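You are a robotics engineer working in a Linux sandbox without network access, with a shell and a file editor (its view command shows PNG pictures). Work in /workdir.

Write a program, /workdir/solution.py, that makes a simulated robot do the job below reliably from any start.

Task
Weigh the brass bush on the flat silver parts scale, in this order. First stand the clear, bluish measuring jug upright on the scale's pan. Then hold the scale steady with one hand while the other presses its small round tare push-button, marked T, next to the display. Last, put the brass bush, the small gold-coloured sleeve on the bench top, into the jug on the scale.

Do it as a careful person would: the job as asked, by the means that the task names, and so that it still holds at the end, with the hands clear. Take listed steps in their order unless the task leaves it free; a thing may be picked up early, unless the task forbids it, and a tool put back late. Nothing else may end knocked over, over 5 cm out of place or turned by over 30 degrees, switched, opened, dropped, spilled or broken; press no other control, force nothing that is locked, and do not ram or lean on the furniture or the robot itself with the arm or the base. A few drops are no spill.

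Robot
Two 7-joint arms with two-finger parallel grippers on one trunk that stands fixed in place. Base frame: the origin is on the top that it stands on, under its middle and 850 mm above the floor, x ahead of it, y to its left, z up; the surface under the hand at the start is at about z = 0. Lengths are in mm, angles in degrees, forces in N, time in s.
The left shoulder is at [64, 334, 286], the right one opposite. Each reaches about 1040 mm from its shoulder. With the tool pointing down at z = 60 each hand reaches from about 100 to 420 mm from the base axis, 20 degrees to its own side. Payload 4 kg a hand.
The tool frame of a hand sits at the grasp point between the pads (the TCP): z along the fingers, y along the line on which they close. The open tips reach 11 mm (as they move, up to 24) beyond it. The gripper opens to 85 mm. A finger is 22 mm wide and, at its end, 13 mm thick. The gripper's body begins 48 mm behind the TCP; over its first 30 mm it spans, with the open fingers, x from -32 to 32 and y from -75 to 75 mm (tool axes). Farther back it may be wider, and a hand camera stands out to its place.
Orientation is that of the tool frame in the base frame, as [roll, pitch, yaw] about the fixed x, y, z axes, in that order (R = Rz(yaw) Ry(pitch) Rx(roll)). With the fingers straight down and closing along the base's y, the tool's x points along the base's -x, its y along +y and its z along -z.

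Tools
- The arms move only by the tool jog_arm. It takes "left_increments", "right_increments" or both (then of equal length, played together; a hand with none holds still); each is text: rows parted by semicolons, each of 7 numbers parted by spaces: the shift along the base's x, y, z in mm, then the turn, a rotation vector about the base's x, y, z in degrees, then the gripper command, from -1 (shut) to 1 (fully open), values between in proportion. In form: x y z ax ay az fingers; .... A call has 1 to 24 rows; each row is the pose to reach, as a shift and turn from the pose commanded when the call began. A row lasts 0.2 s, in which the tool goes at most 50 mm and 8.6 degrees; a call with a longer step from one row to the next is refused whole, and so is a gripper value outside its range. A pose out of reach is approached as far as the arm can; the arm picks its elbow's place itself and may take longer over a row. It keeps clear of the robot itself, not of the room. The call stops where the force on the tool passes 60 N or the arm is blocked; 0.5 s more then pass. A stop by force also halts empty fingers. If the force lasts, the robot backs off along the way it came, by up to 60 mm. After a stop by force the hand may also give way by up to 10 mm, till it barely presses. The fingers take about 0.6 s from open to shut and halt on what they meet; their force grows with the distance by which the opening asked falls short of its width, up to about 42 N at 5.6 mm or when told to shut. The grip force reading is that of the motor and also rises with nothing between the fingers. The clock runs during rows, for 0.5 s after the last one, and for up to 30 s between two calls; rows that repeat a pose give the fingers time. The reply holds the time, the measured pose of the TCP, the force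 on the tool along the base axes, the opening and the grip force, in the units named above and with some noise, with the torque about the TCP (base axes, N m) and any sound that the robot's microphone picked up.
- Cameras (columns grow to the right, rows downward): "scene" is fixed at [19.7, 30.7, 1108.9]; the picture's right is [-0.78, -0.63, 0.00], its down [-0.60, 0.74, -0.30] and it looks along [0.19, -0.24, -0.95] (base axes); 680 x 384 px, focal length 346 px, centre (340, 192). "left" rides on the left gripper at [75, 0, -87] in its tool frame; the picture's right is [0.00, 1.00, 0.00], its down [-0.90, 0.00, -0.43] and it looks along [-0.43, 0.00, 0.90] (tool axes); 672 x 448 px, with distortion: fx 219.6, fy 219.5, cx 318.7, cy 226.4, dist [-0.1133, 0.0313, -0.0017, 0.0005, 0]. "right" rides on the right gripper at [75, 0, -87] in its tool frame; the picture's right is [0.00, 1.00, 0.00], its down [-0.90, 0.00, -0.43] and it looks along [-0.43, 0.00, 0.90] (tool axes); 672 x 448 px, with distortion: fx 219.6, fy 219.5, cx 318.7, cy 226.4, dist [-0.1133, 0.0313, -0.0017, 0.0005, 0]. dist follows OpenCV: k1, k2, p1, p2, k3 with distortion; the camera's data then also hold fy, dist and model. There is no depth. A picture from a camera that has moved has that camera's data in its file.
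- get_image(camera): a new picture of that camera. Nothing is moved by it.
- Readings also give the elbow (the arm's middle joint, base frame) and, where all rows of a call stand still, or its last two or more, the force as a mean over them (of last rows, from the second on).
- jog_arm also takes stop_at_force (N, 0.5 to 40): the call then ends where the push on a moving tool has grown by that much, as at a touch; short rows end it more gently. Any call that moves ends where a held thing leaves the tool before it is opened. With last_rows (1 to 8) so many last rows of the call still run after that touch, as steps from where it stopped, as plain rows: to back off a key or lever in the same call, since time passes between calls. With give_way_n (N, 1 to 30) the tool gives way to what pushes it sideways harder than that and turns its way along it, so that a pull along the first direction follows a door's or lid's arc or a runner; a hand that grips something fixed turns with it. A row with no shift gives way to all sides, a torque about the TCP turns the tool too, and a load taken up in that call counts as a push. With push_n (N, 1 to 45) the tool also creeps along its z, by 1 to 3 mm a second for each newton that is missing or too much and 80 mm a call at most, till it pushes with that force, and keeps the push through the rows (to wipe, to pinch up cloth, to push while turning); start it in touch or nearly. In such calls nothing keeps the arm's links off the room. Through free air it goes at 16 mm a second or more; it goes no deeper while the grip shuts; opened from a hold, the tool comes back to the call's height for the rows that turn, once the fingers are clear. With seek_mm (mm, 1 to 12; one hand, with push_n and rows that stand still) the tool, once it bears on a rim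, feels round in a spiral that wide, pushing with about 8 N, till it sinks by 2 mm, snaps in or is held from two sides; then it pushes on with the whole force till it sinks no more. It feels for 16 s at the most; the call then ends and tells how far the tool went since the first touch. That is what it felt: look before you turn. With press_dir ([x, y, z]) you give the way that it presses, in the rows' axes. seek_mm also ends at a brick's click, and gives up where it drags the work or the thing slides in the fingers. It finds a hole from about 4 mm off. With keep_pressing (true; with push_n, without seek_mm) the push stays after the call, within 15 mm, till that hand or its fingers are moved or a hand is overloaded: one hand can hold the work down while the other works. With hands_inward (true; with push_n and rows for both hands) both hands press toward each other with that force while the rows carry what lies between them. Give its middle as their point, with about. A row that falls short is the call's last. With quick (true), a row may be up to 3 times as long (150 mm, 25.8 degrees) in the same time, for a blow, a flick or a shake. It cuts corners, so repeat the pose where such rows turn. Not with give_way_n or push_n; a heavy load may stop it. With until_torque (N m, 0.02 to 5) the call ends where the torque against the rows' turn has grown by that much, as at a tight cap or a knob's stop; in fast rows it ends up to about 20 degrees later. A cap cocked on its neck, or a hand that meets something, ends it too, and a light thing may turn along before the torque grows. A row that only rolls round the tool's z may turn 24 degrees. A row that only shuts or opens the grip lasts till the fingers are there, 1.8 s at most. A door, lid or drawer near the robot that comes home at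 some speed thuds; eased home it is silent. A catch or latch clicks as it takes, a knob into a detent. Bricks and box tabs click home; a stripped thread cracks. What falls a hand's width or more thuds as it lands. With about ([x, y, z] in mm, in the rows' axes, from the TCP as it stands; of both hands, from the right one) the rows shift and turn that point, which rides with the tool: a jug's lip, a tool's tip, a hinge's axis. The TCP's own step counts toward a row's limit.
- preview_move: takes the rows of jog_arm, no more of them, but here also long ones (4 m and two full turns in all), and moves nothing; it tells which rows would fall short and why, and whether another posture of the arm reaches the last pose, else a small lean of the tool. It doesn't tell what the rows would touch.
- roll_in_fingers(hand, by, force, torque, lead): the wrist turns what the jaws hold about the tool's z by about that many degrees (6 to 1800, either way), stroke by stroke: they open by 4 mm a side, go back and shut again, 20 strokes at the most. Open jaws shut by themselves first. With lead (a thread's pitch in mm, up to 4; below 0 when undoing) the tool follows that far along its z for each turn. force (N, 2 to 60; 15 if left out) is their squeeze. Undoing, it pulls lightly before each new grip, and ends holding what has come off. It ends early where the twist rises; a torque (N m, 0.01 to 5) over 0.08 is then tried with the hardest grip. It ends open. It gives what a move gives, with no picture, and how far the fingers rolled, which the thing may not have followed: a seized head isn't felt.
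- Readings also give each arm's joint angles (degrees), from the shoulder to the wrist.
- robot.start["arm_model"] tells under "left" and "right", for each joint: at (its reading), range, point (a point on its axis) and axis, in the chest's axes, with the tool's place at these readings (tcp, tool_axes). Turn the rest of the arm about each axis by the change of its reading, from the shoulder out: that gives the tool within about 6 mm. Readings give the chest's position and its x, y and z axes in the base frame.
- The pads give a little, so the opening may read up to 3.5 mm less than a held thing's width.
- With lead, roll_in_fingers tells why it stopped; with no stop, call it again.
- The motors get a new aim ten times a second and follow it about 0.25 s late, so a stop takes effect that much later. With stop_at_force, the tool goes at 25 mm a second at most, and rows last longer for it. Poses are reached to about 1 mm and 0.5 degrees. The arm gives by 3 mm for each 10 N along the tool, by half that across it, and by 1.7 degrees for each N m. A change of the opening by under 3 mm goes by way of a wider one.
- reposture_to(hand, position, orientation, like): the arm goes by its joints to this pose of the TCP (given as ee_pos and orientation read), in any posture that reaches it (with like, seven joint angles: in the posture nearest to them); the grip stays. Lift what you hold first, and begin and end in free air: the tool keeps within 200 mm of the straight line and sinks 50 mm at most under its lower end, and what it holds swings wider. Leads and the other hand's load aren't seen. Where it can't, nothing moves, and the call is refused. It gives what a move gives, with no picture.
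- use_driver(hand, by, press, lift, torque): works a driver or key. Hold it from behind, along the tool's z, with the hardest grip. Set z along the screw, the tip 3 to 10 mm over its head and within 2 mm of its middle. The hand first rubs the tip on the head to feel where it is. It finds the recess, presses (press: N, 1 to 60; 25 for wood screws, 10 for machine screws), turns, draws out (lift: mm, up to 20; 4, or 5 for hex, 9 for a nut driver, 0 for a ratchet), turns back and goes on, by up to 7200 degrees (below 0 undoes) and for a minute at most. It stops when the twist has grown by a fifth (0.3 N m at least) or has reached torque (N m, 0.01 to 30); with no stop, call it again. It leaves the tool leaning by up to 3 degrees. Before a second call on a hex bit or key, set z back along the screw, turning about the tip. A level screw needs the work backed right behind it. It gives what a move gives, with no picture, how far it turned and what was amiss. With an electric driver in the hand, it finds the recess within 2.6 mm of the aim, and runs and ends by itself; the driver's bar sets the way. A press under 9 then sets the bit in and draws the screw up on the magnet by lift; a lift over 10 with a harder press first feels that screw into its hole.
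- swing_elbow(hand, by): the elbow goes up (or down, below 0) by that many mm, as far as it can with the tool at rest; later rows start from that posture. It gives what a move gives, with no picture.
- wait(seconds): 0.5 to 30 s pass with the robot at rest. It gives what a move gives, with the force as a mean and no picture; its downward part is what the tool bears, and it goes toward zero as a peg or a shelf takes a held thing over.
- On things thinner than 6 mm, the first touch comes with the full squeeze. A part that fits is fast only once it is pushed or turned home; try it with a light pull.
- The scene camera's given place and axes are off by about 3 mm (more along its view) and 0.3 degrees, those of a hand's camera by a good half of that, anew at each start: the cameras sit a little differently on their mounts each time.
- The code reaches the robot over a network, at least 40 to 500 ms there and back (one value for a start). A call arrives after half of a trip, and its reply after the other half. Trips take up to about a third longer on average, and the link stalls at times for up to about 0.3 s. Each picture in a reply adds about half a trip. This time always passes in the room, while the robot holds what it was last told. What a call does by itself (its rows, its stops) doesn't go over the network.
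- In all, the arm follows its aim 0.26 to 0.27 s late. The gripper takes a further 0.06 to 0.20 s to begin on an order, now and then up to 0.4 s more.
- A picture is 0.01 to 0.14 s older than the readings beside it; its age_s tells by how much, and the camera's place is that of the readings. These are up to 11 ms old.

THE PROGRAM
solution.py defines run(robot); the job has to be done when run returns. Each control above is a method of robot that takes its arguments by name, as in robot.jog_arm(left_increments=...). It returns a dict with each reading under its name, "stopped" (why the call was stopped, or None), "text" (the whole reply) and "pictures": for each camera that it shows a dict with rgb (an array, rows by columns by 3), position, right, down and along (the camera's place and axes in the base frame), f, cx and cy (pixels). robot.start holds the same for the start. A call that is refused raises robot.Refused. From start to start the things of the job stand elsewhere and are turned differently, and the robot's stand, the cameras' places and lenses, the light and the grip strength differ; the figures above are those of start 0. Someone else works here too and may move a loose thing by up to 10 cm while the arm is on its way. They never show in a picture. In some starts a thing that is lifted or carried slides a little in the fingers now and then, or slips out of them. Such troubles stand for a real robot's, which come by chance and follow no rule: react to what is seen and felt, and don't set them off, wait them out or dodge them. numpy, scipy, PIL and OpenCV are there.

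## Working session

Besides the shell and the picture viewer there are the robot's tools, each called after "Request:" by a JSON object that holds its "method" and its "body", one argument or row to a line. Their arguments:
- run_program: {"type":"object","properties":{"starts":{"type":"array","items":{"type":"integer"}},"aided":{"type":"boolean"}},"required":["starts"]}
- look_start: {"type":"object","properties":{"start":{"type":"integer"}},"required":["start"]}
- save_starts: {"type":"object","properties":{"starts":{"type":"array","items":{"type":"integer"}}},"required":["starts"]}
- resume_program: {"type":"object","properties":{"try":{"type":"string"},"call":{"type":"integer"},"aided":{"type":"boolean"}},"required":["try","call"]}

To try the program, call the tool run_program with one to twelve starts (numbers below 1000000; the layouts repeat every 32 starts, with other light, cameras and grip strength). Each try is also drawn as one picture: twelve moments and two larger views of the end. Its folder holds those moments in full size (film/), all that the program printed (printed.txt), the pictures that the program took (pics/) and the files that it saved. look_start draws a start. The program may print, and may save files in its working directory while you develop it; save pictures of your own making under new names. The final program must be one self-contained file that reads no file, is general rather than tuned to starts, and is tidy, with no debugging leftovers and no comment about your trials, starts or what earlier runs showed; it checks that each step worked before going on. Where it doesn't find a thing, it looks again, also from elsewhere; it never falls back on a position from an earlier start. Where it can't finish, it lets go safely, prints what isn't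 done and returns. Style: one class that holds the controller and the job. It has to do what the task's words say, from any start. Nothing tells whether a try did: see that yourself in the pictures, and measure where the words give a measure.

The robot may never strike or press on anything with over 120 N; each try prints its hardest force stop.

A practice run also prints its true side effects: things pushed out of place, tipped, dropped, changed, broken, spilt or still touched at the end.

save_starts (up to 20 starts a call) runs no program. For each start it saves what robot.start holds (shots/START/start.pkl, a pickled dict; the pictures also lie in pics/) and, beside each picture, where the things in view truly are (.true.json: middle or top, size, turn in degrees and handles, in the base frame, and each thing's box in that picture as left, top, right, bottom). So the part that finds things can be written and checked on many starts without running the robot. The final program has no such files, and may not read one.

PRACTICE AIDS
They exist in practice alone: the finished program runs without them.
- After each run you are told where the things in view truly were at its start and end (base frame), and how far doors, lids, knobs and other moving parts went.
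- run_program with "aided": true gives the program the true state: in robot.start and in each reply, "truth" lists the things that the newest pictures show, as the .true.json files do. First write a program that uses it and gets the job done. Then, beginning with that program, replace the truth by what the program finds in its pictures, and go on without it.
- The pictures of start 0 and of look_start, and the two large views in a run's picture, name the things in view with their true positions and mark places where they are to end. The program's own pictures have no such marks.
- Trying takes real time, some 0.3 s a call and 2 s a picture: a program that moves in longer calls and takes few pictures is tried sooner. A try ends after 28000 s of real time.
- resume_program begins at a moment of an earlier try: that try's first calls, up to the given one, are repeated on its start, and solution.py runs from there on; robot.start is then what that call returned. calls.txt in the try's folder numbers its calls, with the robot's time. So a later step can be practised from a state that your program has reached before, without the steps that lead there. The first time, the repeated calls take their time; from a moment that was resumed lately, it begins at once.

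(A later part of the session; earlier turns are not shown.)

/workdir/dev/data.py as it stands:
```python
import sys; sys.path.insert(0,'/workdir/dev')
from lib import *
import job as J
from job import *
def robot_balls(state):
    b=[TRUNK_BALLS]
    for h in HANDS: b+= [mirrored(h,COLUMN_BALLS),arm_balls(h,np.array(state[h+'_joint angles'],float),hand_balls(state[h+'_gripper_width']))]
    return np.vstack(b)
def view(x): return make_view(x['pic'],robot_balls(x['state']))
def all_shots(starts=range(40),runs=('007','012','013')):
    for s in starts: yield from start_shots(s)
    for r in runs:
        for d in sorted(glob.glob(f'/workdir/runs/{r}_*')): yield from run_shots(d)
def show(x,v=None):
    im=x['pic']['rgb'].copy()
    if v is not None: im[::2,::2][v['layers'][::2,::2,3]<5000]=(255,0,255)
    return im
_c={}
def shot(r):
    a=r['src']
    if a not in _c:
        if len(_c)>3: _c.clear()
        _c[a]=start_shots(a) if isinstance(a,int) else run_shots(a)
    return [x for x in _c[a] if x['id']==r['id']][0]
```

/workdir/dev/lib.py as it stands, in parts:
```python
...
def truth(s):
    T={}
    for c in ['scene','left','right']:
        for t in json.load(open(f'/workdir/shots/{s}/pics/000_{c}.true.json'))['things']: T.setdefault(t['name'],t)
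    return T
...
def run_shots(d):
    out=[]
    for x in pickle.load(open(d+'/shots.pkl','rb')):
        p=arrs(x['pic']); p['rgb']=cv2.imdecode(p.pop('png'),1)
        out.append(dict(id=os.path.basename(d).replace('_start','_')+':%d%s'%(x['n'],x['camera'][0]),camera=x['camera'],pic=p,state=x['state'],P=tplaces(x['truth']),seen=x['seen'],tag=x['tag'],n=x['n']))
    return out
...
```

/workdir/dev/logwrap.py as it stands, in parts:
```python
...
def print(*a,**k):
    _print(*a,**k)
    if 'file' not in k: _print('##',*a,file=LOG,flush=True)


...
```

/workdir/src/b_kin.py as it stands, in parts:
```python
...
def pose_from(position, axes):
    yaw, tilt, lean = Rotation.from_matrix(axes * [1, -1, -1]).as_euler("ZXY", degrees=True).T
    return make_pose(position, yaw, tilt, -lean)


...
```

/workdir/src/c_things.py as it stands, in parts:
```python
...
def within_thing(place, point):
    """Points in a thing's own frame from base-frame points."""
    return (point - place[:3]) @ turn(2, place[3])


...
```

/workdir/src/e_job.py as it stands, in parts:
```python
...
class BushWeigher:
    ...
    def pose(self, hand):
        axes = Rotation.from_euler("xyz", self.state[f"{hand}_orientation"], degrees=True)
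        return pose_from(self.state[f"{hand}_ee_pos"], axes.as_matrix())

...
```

View /workdir/dev/a.png

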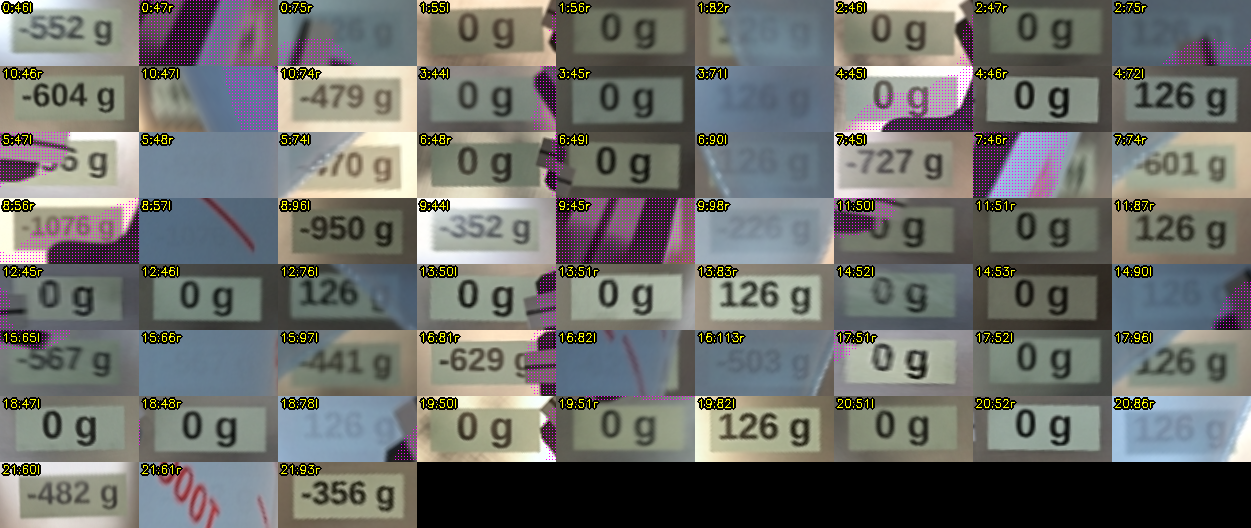

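```bash
cd /workdir && export OMP_NUM_THREADS=1 OPENBLAS_NUM_THREADS=1; python3 - <<'EOF'
import sys; sys.path.insert(0,'dev')
from data import *
T=truth(0); print({k:v for k,v in T['parts scale pan'].items() if k!='box'})
for d in sorted(glob.glob('runs/007_*')+glob.glob('runs/012_*')+glob.glob('runs/013_*')):
    x=[x for x in run_shots(d) if x['tag']=='display0'][-1]; h=x['camera']; st=x['state']; P=x['P']['scale']
    R=Rotation.from_euler('xyz',st[h+'_orientation'],degrees=True).as_matrix(); p=np.array(st[h+'_ee_pos']); pose=pose_from(p,R)
    c=[within_thing(P,p+R@[-11*np.sign(pose[5]),s*13,24])[:2].round().astype(int).tolist() for s in(1,-1)]
    if c[0][1]>0: print(d[5:],c,'lean',round(pose[5]))
EOF
```

```text
{'name': 'parts scale pan', 'top': [213.0, -67.0, 18.0], 'size': [146.0, 140.0], 'yaw': -101.0}
007_start0 [[71, 90], [48, 103]] lean -34
012_start10 [[-49, 105], [-69, 89]] lean -34
012_start5 [[50, 105], [69, 88]] lean 44
012_start7 [[71, 90], [49, 104]] lean -34
012_start8 [[48, 97], [74, 98]] lean 44
012_start9 [[72, 91], [48, 101]] lean -34
013_start15 [[52, 108], [69, 88]] lean 44
013_start16 [[50, 106], [68, 88]] lean 55
013_start21 [[51, 107], [69, 89]] lean 44
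```

```bash
cd /workdir && cat build.sh && wc -l src/* dev/*.py && cat src/a_head.py src/b_kin.py
```

```text
#!/bin/bash
cd /workdir; touch src/d_vision.py
cat src/a_head.py src/b_kin.py src/c_things.py src/d_vision.py src/e_job.py > dev/job.py
case $1 in
 aided) cat dev/job.py dev/logwrap.py dev/stub.py > solution.py;;
 log) cat dev/job.py dev/logwrap.py dev/logrun.py > solution.py;;
 final) cp dev/job.py solution.py;;
esac
    13 src/a_head.py
   224 src/b_kin.py
    77 src/c_things.py
   263 src/d_vision.py
   603 src/e_job.py
    24 dev/data.py
    19 dev/ev.py
    45 dev/exp2.py
    15 dev/exp3.py
    15 dev/exp4.py
    31 dev/exp_base.py
    79 dev/fake.py
  1180 dev/job.py
   185 dev/k.py
    72 dev/lib.py
    50 dev/logwrap.py
    17 dev/rep.py
    42 dev/stub.py
    11 dev/summ.py
    18 dev/t1.py
    12 dev/t2.py
    15 dev/t3.py
    16 dev/t4.py
    14 dev/t5.py
  3040 total
"""Weigh the brass bush: jug onto the scale, tare while holding the scale, bush into the jug.

Lengths are in mm, angles in degrees and forces in N, all in the robot's base frame.
"""
import itertools

import cv2
import numpy as np
from scipy import ndimage, optimize
from scipy.spatial.transform import Rotation

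HANDS = ("left", "right")
UP = np.array([0.0, 0.0, 1.0])

# ---------------------------------------------------------------- the robot's shape
# The left arm, stretched upward; the right arm is its mirror image.
MIRROR = {"left": np.array([1.0, 1.0, 1.0]), "right": np.array([1.0, -1.0, 1.0])}
SHOULDER = np.array([60.0, 330.0, 285.7])
JOINT_STEPS = np.array([[0, 0, 0], [0, 0, 0], [0, 11.8, 210.4], [0, 0, 210.4],
                        [0, -12.8, 208.4], [0, 0, 105.9], [0, -0.3, 309.5]])
UPPER_ARM, FOREARM, WRIST_TO_TCP = 420.8, 314.3, 309.5
JOINT_LOW = np.array([-175.0, -126, -175, 2, -175, -117, -175])
JOINT_HIGH = np.array([175.0, 126, 175, 145, 175, 117, 175])
TIP_REACH, TIP_HALF_WIDTH, KNUCKLE_SETBACK, FULL_OPENING = 24.0, 11.0, 27.0, 85.0

# Balls that cover an arm: link, then x, y, z and radius in that link's frame.
ARM_BALLS = np.array([
    [1, 0, 18, 85, 56], [1, 0, 12, 150, 52], [2, 0, 0, 0, 52], [2, 0, 0, 65, 52],
    [2, 0, 8, 135, 56], [2, 0, 18, 210, 56], [2, 0, -34, 210, 56],
    [3, 0, -34, 75, 46], [3, 0, -20, 145, 44], [4, 0, 0, 0, 42], [4, 0, -8, 55, 44],
    [4, 0, 18, 106, 46], [4, 0, -18, 106, 46], [5, 0, 10, 55, 44], [5, 0, 0, 105, 43]])
UPPER_ARM_BALLS = 7
# Balls that cover the gripper's body and its cameras, in the tool frame.
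PALM_BALLS = np.array([
    [0, 0, -170, 44], [50, 24, -182, 33], [50, -24, -182, 33], [0, 0, -128, 43],
    [-38, 0, -135, 22], [0, 0, -90, 42], [0, 44, -78, 27], [0, -44, -78, 27], [78, 0, -94, 25]])
BODY_BALLS = len(ARM_BALLS) + len(PALM_BALLS)

ARM_STYLES = np.array(list(itertools.product((0, -15, 15, -35, 35), (1, -1), (1, -1))))
PARKED = np.array([-25.0, 0, 0, 90, 0, 90, 0])


def ball_chain(start, end, radius, spacing=None):
    """Balls (x, y, z, radius) along a line."""
    count = int(np.linalg.norm(np.subtract(end, start)) / (spacing or radius)) + 2
    return np.c_[np.linspace(start, end, count), np.full(count, radius)]


TRUNK_BALLS = np.vstack(
    [[[0, 0, 15, 60], [-135, 0, 830, 95]],
     ball_chain((45, 0, 85), (-100, 0, 95), 44, 36),
     ball_chain((-10, 0, 120), (-155, 0, 740), 24, 28)])
COLUMN_BALLS = np.vstack([ball_chain((60, 330, 20), (60, 330, 200), 54, 46),
                          [[60, 352, 280, 58], [60, 310, 280, 58]]])


def mirrored(hand, balls):
    return balls * np.append(MIRROR[hand], 1.0)


def hand_balls(opening):
    """Balls that cover the gripper at this opening, in the tool frame."""
    half, ahead = opening / 2, TIP_REACH - 13 * (opening / FULL_OPENING) ** 3
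    fingers = [[0, side * y, z, r] for side in (1, -1) for y, z, r in (
        (half + 4, ahead - 13, 13), (half + 8, ahead - 34, 17), (half + 18, ahead - 55, 21),
        (38 + half / 2, -52, 19), (half / 2 + 6, -48, 23))]
    return np.vstack([PALM_BALLS, fingers])


# ---------------------------------------------------------------- geometry and kinematics
def turn(axis, degrees):
    """Rotation matrices about the coordinate axis 0, 1 or 2."""
    angle = np.radians(degrees)
    i, j = (axis + 1) % 3, (axis + 2) % 3
    matrix = np.zeros(np.shape(angle) + (3, 3))
    matrix[..., axis, axis] = 1
    matrix[..., i, i] = matrix[..., j, j] = np.cos(angle)
    matrix[..., j, i] = np.sin(angle)
    matrix[..., i, j] = -matrix[..., j, i]
    return matrix


def apply(matrix, vector):
    return np.einsum("...ij,...j->...i", matrix, vector)


def unit(vector):
    return vector / np.maximum(np.linalg.norm(vector, axis=-1, keepdims=True), 1e-9)


def wrap(degrees):
    return (degrees + 180.0) % 360.0 - 180.0


def heading(degrees):
    """Level unit vectors."""
    return turn(2, degrees)[..., 0]


def bearing(vector):
    return np.degrees(np.arctan2(vector[..., 1], vector[..., 0]))


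def make_pose(position, yaw, tilt=0.0, lean=0.0):
    """Tool poses as x, y, z, yaw, tilt, lean.

    The fingers point down with the hand's camera toward yaw; lean swings them toward that
    side, tilt swings them along the line on which they close.
    """
    position = np.asarray(position, float)
    return np.stack(np.broadcast_arrays(*np.moveaxis(position, -1, 0), yaw, tilt, lean), -1)


def pose_axes(pose):
    return (turn(2, pose[..., 3]) @ turn(0, pose[..., 4]) @ turn(1, -pose[..., 5])
            @ np.diag([1.0, -1.0, -1.0]))


def pose_from(position, axes):
    yaw, tilt, lean = Rotation.from_matrix(axes * [1, -1, -1]).as_euler("ZXY", degrees=True).T
    return make_pose(position, yaw, tilt, -lean)


def raised(pose, height):
    return pose + np.multiply.outer(height, [0, 0, 1.0, 0, 0, 0])


def placed(balls, position, axes):
    """Balls given in a frame, for one or many poses of that frame."""
    centres = balls[:, :3] @ np.swapaxes(axes, -1, -2) + np.asarray(position)[..., None, :]
    radii = np.broadcast_to(balls[:, 3:], centres.shape[:-1] + (1,))
    return np.concatenate([centres, radii], -1)


def gaps(balls, others):
    """Distance from each ball to the nearest of the others."""
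    centres, targets = balls[..., :3], np.swapaxes(others[..., :3], -1, -2)
    squared = ((centres ** 2).sum(-1)[..., None] - 2 * centres @ targets
               + (targets ** 2).sum(-2)[..., None, :])
    return (np.sqrt(np.maximum(squared, 0)) - others[..., None, :, 3]).min(-1) - balls[..., 3]


def link_frames(joints):
    """Origins and axes of the left arm's links; the last is the tool frame."""
    angles = joints * [-1, 1, 1, 1, 1, 1, 1] + [0, 0, 0, 0, 0, 0, 180]
    origin, axes, frames = SHOULDER, np.eye(3), []
    for k, step in enumerate(JOINT_STEPS):
        origin = origin + axes @ step
        axes = axes @ turn(1 if k % 2 else 2, angles[..., k])
        frames.append((origin, axes))
    return frames


def mirrored_frame(hand, position, axes):
    return position * MIRROR[hand], axes * np.outer(MIRROR[hand], MIRROR[hand])


def tool_frame(hand, joints):
    return mirrored_frame(hand, *link_frames(joints)[-1])


def arm_balls(hand, joints, tool):
    """Balls that cover the moving arm, followed by the given balls of the tool frame."""
    frames = link_frames(joints)
    parts = [placed(ARM_BALLS[ARM_BALLS[:, 0] == k, 1:], *frames[k]) for k in range(1, 6)]
    parts.append(placed(mirrored(hand, tool), *frames[6]))
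    return mirrored(hand, np.concatenate(parts, -2))


def zyz_angles(matrix, sign):
    """Angles a, b, c of Rz(a) Ry(b) Rz(c), with b of the given sign."""
    first = np.arctan2(sign * matrix[..., 1, 2], sign * matrix[..., 0, 2])
    last = np.arctan2(sign * matrix[..., 2, 1], -sign * matrix[..., 2, 0])
    return np.degrees([first, sign * np.arccos(np.clip(matrix[..., 2, 2], -1, 1)), last])


def solve_arm(hand, pose, style):
    """Joint angles for tool poses, NaN where there are none.

    A style is the elbow's swing from its highest place and the signs of joints 2 and 6.
    """
    position, axes = mirrored_frame(hand, pose[..., :3], pose_axes(pose))
    swing, shoulder_sign, wrist_sign = np.moveaxis(np.asarray(style, float), -1, 0)
    swing = np.radians(swing)[..., None]
    wrist = position - WRIST_TO_TCP * axes[..., 2] - SHOULDER
    for _ in range(3):
        span = np.linalg.norm(wrist, axis=-1)
        cosine = (span ** 2 - UPPER_ARM ** 2 - FOREARM ** 2) / (2 * UPPER_ARM * FOREARM)
        bend = np.arccos(np.clip(cosine, -1, 1))
        lift = np.arctan2(FOREARM * np.sin(bend), UPPER_ARM + FOREARM * np.cos(bend))[..., None]
        along = unit(wrist)
        side = unit(np.cross(UP, along))
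        outward = np.cos(swing) * np.cross(along, side) + np.sin(swing) * side
        upper = np.cos(lift) * along + np.sin(lift) * outward
        hinge = np.cross(outward, along)
        elbow_axes = np.stack([np.cross(hinge, upper), hinge, upper], -1)
        q1, q2, q3 = zyz_angles(elbow_axes, shoulder_sign)
        q4 = np.broadcast_to(np.degrees(bend), q1.shape)
        rest = np.swapaxes(elbow_axes @ turn(1, q4), -1, -2) @ axes @ turn(2, 180.0)
        joints = np.stack([-q1, q2, q3, q4, *zyz_angles(rest, wrist_sign)], -1)
        miss = position - link_frames(joints)[-1][0]
        wrist = wrist + miss
    return np.where(np.linalg.norm(miss, axis=-1, keepdims=True) < 4.0, joints, np.nan)


def nudge_arm(hand, pose, joints):
    """Joint angles for tool poses, found near the given ones; NaN where there are none."""
    position, axes = mirrored_frame(hand, pose[..., :3], pose_axes(pose))
    for _ in range(7):
        frames = link_frames(joints)
        tcp, facing = frames[-1]
        spins = [frame[..., 1 if k % 2 else 2] * (1 if k else -1)
                 for k, (_, frame) in enumerate(frames)]
        jacobian = np.stack([np.concatenate([np.cross(spin, tcp - origin), 300 * spin], -1)
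                             for spin, (origin, _) in zip(spins, frames)], -1)
        miss = np.concatenate([position - tcp, 150 * np.cross(facing, axes, axis=-2).sum(-1)], -1)
        transposed = np.swapaxes(jacobian, -1, -2)
        step = transposed @ np.linalg.solve(jacobian @ transposed + 100 * np.eye(6), miss[..., None])
        joints = joints + np.clip(np.degrees(step[..., 0]), -20, 20)
    return np.where(np.linalg.norm(miss, axis=-1, keepdims=True) < 2.0, joints, np.nan)


def joint_path(corners, step=3.0):
    """Closely spaced postures on straight lines through the given ones."""
    return np.vstack([np.linspace(a, b, int(np.abs(b - a).max() / step) + 2)
                      for a, b in zip(corners[:-1], corners[1:])])


def combinations(*values):
    """All combinations of the given values, as one array for each."""
    return np.array(list(itertools.product(*values)), float).T


def joint_room(joints):
    """Degrees left to the nearest joint limit."""
    room = np.minimum(joints - JOINT_LOW, JOINT_HIGH - joints).min(-1)
    return np.nan_to_num(room, nan=-1.0)
```

```bash
cd /workdir && cat src/c_things.py src/d_vision.py
```

```text
# ---------------------------------------------------------------- the things of the job
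# A thing's place is x, y, z of the middle of its foot and its yaw.
SCALE_HALF, SCALE_CORNER, SCALE_TOP = np.array([85.0, 110.0]), 18.0, 18.0
PAN = np.array([0.0, 18.0, SCALE_TOP])
BUTTON, BUTTON_RADIUS = np.array([54.7, -86.2, 21.0]), 9.0
DISPLAY, DISPLAY_HALF = np.array([0.0, -86.0, SCALE_TOP]), np.array([30.0, 12.0])
HOLD_SPOTS = np.array([[-62, -86, SCALE_TOP], [-60, 97, SCALE_TOP], [60, 97, SCALE_TOP]])

# The jug's yaw points along its handle; the spout is opposite.
JUG_HEIGHT, JUG_RIM, JUG_FOOT, JUG_SPOUT = 145.0, 60.0, 49.0, 72.0
JUG_SLOPE = np.degrees(np.arctan((JUG_RIM - JUG_FOOT) / JUG_HEIGHT))
JUG_BALLS = np.array(
    [[*(JUG_FOOT + z / 13 - 25) * heading(angle)[:2], z, 29]
     for z in (22, 70, 120) for angle in range(0, 360, 60)]
    + [[-52, 0, 130, 22], [80, 0, 118, 22], [93, 0, 85, 18], [93, 0, 50, 18]])
HANDLE_LINE = np.array([[x, 0.0, z] for x, z in (
    (68, 125), (76, 125), (84, 124), (92, 120), (96, 108), (96, 92), (96, 76), (95, 58))])

BUSH_HEIGHT, BUSH_BORE, BUSH_SLEEVE, BUSH_FLANGE = 32.0, 10.0, 15.0, 20.0

# Upright cylinders that enclose a thing: x, y, top and radius in its own frame.
POSTS = {"jug": np.array([[0, 0, JUG_HEIGHT, 61], [74, 0, 134, 13], [92, 0, 132, 13],
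                          [-58, 0, JUG_HEIGHT, 15]]),
         "bush": np.array([[0, 0, BUSH_HEIGHT, BUSH_FLANGE]])}

CLUTTER_TOP = 290.0
GRID_STEP, GRID_ORIGIN, GRID_SHAPE = 20.0, np.array([-500.0, -1100.0, 30.0]), (76, 111, 13)


def on_thing(place, offset):
    """Base-frame points from points in a thing's own frame."""
    return place[..., :3] + apply(turn(2, place[..., 3]), np.asarray(offset, float))


def within_thing(place, point):
    """Points in a thing's own frame from base-frame points."""
    return (point - place[:3]) @ turn(2, place[3])


def apart(a, b):
    """Level distance between places or points."""
    return np.linalg.norm(a[..., :2] - b[..., :2], axis=-1)


def post_gaps(balls, posts):
    """Distance from each ball to the nearest upright cylinder."""
    aside = apart(balls[..., None, :], posts) - posts[:, 3]
    above = balls[..., None, 2] - posts[:, 2]
    return np.hypot(np.maximum(aside, 0), np.maximum(above, 0)).min(-1) - balls[..., 3]


def pinch_pose(jug, grasp):
    """Tool poses that pinch the jug's wall; a grasp is angle from the handle, side and lean."""
    angle, side, lean = grasp
    outward = jug[..., 3] + angle
    position = jug[..., :3] + (JUG_RIM - 2.5) * heading(outward) + (JUG_HEIGHT - 6) * UP
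    return make_pose(position, outward + 90 * side, JUG_SLOPE * side, lean)


def touch_pose(point, yaw, lean):
    """Tool poses that put the lowest edge of the shut fingertips on a point."""
    pose = make_pose(point, yaw, 0.0, lean)
    edge = np.stack(np.broadcast_arrays(-TIP_HALF_WIDTH * np.sign(lean), 0.0, TIP_REACH), -1)
    pose[..., :3] -= apply(pose_axes(pose), edge)
    return pose


def shortfall(value, enough):
    """0 where a value is large enough, rising to 1 as it falls to zero."""
    return np.maximum(1 - value / enough, 0) ** 2


def ranked(cost):
    """Indices of the finite costs, cheapest first."""
    return np.argsort(cost)[:np.isfinite(cost).sum()]


# ---------------------------------------------------------------- pictures
LIGHT, BLUE, GREEN = range(3)


def project(view, points):
    """Pixel column and row of points; far outside the picture for those behind the camera."""
    local = (points - view["position"]) @ view["axes"]
    depth = np.maximum(local[..., 2], 0.2 * np.abs(local[..., :2]).max(-1) + 1e-6)
    x, y = local[..., 0] / depth, local[..., 1] / depth
    k1, k2, p1, p2, k3 = view["dist"]
    r2 = np.minimum(x * x + y * y, 5.0)
    gain = 1 + r2 * (k1 + r2 * (k2 + r2 * k3))
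    bent = np.stack([x * gain + 2 * p1 * x * y + p2 * (r2 + 2 * x * x),
                     y * gain + 2 * p2 * x * y + p1 * (r2 + 2 * y * y)], -1)
    return bent * view["focal"] + view["centre"]


def make_view(picture, balls):
    """A picture as brightness and tints relative to the bench's wood, with the robot masked."""
    dist = picture.get("dist")
    view = {"position": np.array(picture["position"], float),
            "axes": np.array([picture[axis] for axis in ("right", "down", "along")], float).T,
            "focal": np.array([picture["f"], picture.get("fy") or picture["f"]]),
            "centre": np.array([picture["cx"], picture["cy"]]),
            "dist": np.zeros(5) if dist is None else np.array(dist, float)}
    rgb = cv2.GaussianBlur(np.asarray(picture["rgb"], np.float32), (0, 0), 0.6)
    red, green, blue = np.moveaxis(np.log(rgb + 8), -1, 0)
    layers = np.dstack([(red + green) / 2, blue - red, green - (2 * red + blue) / 3])
    brown = (np.abs(layers[..., BLUE] + 0.8) < 0.5) & (np.abs(layers[..., GREEN]) < 0.15)
    layers -= np.median(layers[brown] if brown.sum() > 500 else layers.reshape(-1, 3), axis=0)

    robot = np.full(rgb.shape[:2], 1e4, np.float32)
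    rays = balls[:, :3] - view["position"]
    ranges = np.linalg.norm(rays, axis=-1)
    for k in np.argsort(-ranges):
        radius, along = balls[k, 3], rays[k] / ranges[k]
        if ranges[k] > radius + 10 and along @ view["axes"][:, 2] > 0.1:
            side = unit(np.cross(along, view["axes"][:, 0]))
            ring = heading(np.arange(0, 360, 20)) @ [side, np.cross(along, side), along]
            spread = radius / np.sqrt(1 - (radius / ranges[k]) ** 2)
            outline = project(view, balls[k, :3] + spread * ring)
            cv2.fillPoly(robot, [outline.round().astype(np.int32)], float(ranges[k] - radius))
    view["layers"] = np.dstack([layers, robot]).astype(np.float32)
    return view


def sample(view, points):
    """Brightness and tints at points; NaN where they are out of the picture or hidden."""
    pixels = project(view, points).reshape(-1, 2).astype(np.float32)
    rows = np.resize(pixels, (len(pixels) // 256 + 1, 256, 2))
    values = cv2.remap(view["layers"], rows, None, cv2.INTER_LINEAR).reshape(-1, 4)
    values = values[:len(pixels)].reshape(points.shape[:-1] + (4,))
    inside = ((pixels > 0) & (pixels < np.array(view["layers"].shape[1::-1]) - 1)).all(-1)
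    shown = (inside.reshape(points.shape[:-1])
             & (values[..., 3] > np.linalg.norm(points - view["position"], axis=-1)))
    return np.where(shown[..., None], values[..., :3], np.nan)


def pixel_size(view, points):
    return np.linalg.norm(points - view["position"], axis=-1) / view["focal"][0]


def mean_shown(values, weights=1.0, least=0.0):
    """Weighted mean of the values that are shown; below the least share, the rest count as 0."""
    weights = np.broadcast_to(weights, values.shape)
    shown = (weights * np.isfinite(values)).sum(-1)
    return np.nansum(weights * values, -1) / np.maximum(shown, least * weights.sum(-1) + 1e-6)


def both_sides(view, points, outward, blur):
    """Samples just inside and just outside an outline."""
    reach = np.maximum(blur, 1.3 * pixel_size(view, points))[..., None]
    return sample(view, points - reach * outward), sample(view, points + reach * outward)


def cone_outline(view, places, foot, top, height):
    """Points, outward directions and weights along the silhouettes of upright, tapering things."""
    toward = view["position"] - places[:, :3]
    ratio = (foot + (top - foot) * toward[:, 2:] / height) / apart(toward, np.zeros(2))[:, None]
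    half = np.degrees(np.arccos(np.clip(ratio, -1, 1)))
    arc, side = np.linspace(-1, 1, 20), np.array([0.2, 0.4, 0.6, 0.8])
    angles = bearing(toward)[:, None] + np.hstack(
        [half * arc, half + 0 * side, 180 + (180 - half) * arc, -half + 0 * side])
    level = np.concatenate([0 * arc, side, 1 + 0 * arc, side[::-1]])[:, None]
    outward = heading(angles)
    points = places[:, None, :3] + (foot + (top - foot) * level) * outward + height * level * UP
    rays = unit(points - view["position"])
    weights = np.linalg.norm(np.roll(rays, 1, 1) - np.roll(rays, -1, 1), axis=-1)
    weights *= np.where(level[:, 0] < 1, ratio < 1, 1) * np.where(level[:, 0] > 0, ratio > -1, 1)
    return points, outward, weights


def rounded_outline(middle, half, corner, count):
    """Points and outward directions along a level rectangle with round corners."""
    points = np.append(half, 0) * heading(np.linspace(0, 360, count, endpoint=False)) * 1.5
    core = np.append(half - corner, 0)
    nearest = np.clip(points, -core, core)
    outward = unit(points - nearest)
    return middle + nearest + corner * outward, outward


def fit_scale(view, places, blur):
    """How well the scale's plate explains the picture at each place, 1 at best."""
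    points, outward = rounded_outline(SCALE_TOP * UP, SCALE_HALF, SCALE_CORNER, 48)
    inner, outer = both_sides(view, on_thing(places[:, None], points),
                              apply(turn(2, places[:, None, 3]), outward), blur)
    edge = np.tanh((inner - outer)[..., BLUE] / 0.2)
    edge[(inner[..., BLUE] > 0.6) & (inner[..., LIGHT] < 0.4)] = 0
    edge[(inner[..., BLUE] > 0.5) & (outer[..., BLUE] > 0.55)] = np.nan
    return mean_shown(np.maximum(edge, -0.1), least=0.4)


def fit_controls(view, places, blur):
    """How well the scale's greenish display and dark button show at each place."""
    fit = 0
    for outline, contrast in (
            (rounded_outline(DISPLAY, DISPLAY_HALF, 2.0, 20), [0, 0, 1 / 0.06]),
            (rounded_outline(BUTTON, np.full(2, BUTTON_RADIUS), BUTTON_RADIUS, 12), [-1 / 0.5, 0, 0])):
        inner, outer = both_sides(view, on_thing(places[:, None], outline[0]),
                                  apply(turn(2, places[:, None, 3]), outline[1]), min(blur, 3))
        fit = fit + mean_shown(np.tanh((inner - outer) @ contrast), least=0.8) / 2
    return fit


def jug_tint(values):
    """1 for the tint of the jug, falling to 0 for others."""
    return np.exp(-((values[..., BLUE] - 0.76) / 0.24) ** 4 - ((values[..., GREEN] - 0.1) / 0.06) ** 4
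                  - (values[..., LIGHT] / 0.55) ** 4)


def fit_jug(view, places, blur, spout=JUG_SPOUT - JUG_RIM):
    points, outward, weights = cone_outline(view, places, JUG_FOOT, JUG_RIM, JUG_HEIGHT)
    beside = np.abs(wrap(bearing(outward) - places[:, 3:] - 180))
    level = (points[..., 2] - places[:, 2:3]) / JUG_HEIGHT
    points += (spout * shortfall(beside, 48) * level ** 6)[..., None] * outward
    inner, outer = both_sides(view, points, outward, blur)
    edge = np.tanh(np.abs(inner - outer)[..., BLUE] / 0.25) * (1 - jug_tint(outer) / 2)
    body = jug_tint(sample(view, points - 12 * outward))
    return mean_shown(edge * body, weights, least=0.5)


def fit_handle(view, places):
    """How well the jug's handle and spout show at each place."""
    points = on_thing(places[:, None], HANDLE_LINE)
    along = apply(turn(2, places[:, None, 3]), np.gradient(HANDLE_LINE, axis=0))
    across = 16 * unit(np.cross(along, points - view["position"]))
    left, middle, right = (sample(view, points + k * across)[..., BLUE] for k in (-1, 0, 1))
    ridge = np.tanh((middle - np.maximum(left, right)) / 0.15)
    spout = sample(view, on_thing(places, [-JUG_SPOUT + 6, 0, JUG_HEIGHT - 2]))
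    return mean_shown(np.maximum(ridge, 0), least=0.8) + 0.15 * np.nan_to_num(jug_tint(spout), nan=0.5)


def gold_tint(values):
    """1 for the tint of brass, falling to 0 for wood, orange, lemon and others."""
    blue, green = values[..., BLUE], values[..., GREEN]
    return (np.clip((3 * green - blue - 0.1) / 0.2, 0, 1) * np.clip((0.22 - green) / 0.06, 0, 1)
            * np.clip((green + blue / 3 + 0.42) / 0.1, 0, 1))


def fit_bush(view, places, blur):
    points, outward, weights = cone_outline(view, places, BUSH_FLANGE, BUSH_SLEEVE, BUSH_HEIGHT)
    inner, outer = both_sides(view, points, outward, max(blur, 2))
    step = inner - outer
    edge = np.tanh(np.hypot(np.maximum(3 * step[..., GREEN] - step[..., BLUE], 0) / 0.3,
                            step[..., LIGHT] / 0.8))
    body = np.fmax(gold_tint(inner), gold_tint(sample(view, points - 8 * outward)))
    around = sample(view, points + 12 * outward)
    around = np.maximum(gold_tint(around), np.clip(-around[..., BLUE] / 0.4 - 0.5, 0, 1))
    return mean_shown(edge * body, weights, least=0.6) * (1 - mean_shown(around, weights))


def refined(fit, place, turning=0.0):
    """The best place near a rough one; turning is the degrees to try for each mm."""
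    x, y, yaw = combinations((0, -1, 1), (0, -1, 1), (0, -turning, turning) if turning else (0,))
    for step in (6.0, 3.0, 1.5, 0.7):
        for _ in range(4):
            trials = place + step * np.c_[x, y, 0 * x, yaw]
            best = fit(trials, step).argmax()
            place = trials[best]
            if not best:
                break
    return place


def peaks(places, scores, spacing, count):
    """The best places, kept apart from each other."""
    chosen, scores = [], scores.copy()
    while len(chosen) < count and len(scores) and scores.max() > 0.1:
        chosen.append(places[scores.argmax()])
        scores[apart(places, chosen[-1]) < spacing] = 0
    return chosen


def bench_grid(step):
    """Places all over the part of the bench that the arms can reach."""
    x, y = np.meshgrid(np.arange(-250, 850, step), np.arange(-1000, 1000, step), indexing="ij")
    return np.stack([x, y, 0 * x, 0 * x], -1).astype(float)


def locate_scale(view):
    """Candidates for the scale's place, each with its score."""
    step = 6.0
    grid = bench_grid(step)
    values = sample(view, grid[..., :3] + SCALE_TOP * UP)
    silver = np.clip(values[..., BLUE] / 0.15 - 1.6, -1, 1)
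    silver[jug_tint(values) > 0.5] = 0
    silver = np.nan_to_num(silver).astype(np.float32)
    cells = step * np.dstack([*np.mgrid[-27:28, -27:28], np.zeros((55, 55))])
    yaws, responses = np.arange(0.0, 180.0, 10.0), []
    for yaw in yaws:
        outside = (np.abs(cells @ turn(2, yaw))[..., :2] - SCALE_HALF).max(-1)
        band = (np.abs(outside) < 22) * -np.sign(outside)
        responses.append(cv2.filter2D(silver, -1, band / np.abs(band).sum(),
                                      borderType=cv2.BORDER_CONSTANT))
    grid[..., 3] = yaws[np.argmax(responses, 0)]
    found = []
    for place in peaks(grid.reshape(-1, 4), np.max(responses, 0).ravel(), 45, 6):
        place = refined(lambda places, blur: fit_scale(view, places, blur), place, 0.6)
        ends = place + np.array([[0, 0, 0, 0], [0, 0, 0, 180]])
        place = refined(lambda places, blur: fit_scale(view, places, blur)
                        + fit_controls(view, places, blur) / 2,
                        ends[fit_controls(view, ends, 3).argmax()], 0.6)
        found.append((fit_scale(view, place[None], 3)[0], place, fit_controls(view, place[None], 2)[0]))
    return found


def standing(places, scale):
    """The places with their feet on the bench or, where it lies under them, on the scale."""
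    places = np.array(places)
    if scale is not None:
        over = (np.abs(within_thing(scale, places[..., :3])[..., :2]) < SCALE_HALF).all(-1)
        places[..., 2] = SCALE_TOP * over
    return places


def locate_jug(view, scale):
    places = standing(bench_grid(9.0).reshape(-1, 4), scale)
    tint = jug_tint(sample(view, places[:, None, :3] + np.outer([20, 55, 90, 125], UP)))
    places = places[mean_shown(tint, least=0.25) > 0.5]
    found = []
    for place in peaks(places, fit_jug(view, places, 7, 0), 40, 3):
        for spout in (0, JUG_SPOUT - JUG_RIM):
            place = standing(refined(
                lambda some, blur: fit_jug(view, standing(some, scale), blur, spout), place), scale)
            turned = place + np.outer(np.arange(0, 360, 3), [0, 0, 0, 1])
            handle = fit_handle(view, turned) + fit_jug(view, turned, 2)
            place = turned[ndimage.gaussian_filter1d(handle, 1.5, mode="wrap").argmax()]
        found.append((fit_jug(view, place[None], 4)[0], place, fit_handle(view, place[None])[0]))
    return found


def locate_bush(view, scale):
    grid = bench_grid(5.0)
    places = standing(grid.reshape(-1, 4), scale)
    tint = gold_tint(sample(view, places[:, :3] + BUSH_HEIGHT / 2 * UP)).reshape(grid.shape[:2])
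    places = places[ndimage.uniform_filter(np.nan_to_num(tint), 5).ravel() > 0.25]
    found = []
    for place in peaks(places, fit_bush(view, places, 4), 25, 3):
        place = standing(refined(lambda some, blur: fit_bush(view, standing(some, scale), blur), place), scale)
        found.append((fit_bush(view, place[None], 4)[0], place, 0))
    return found
```

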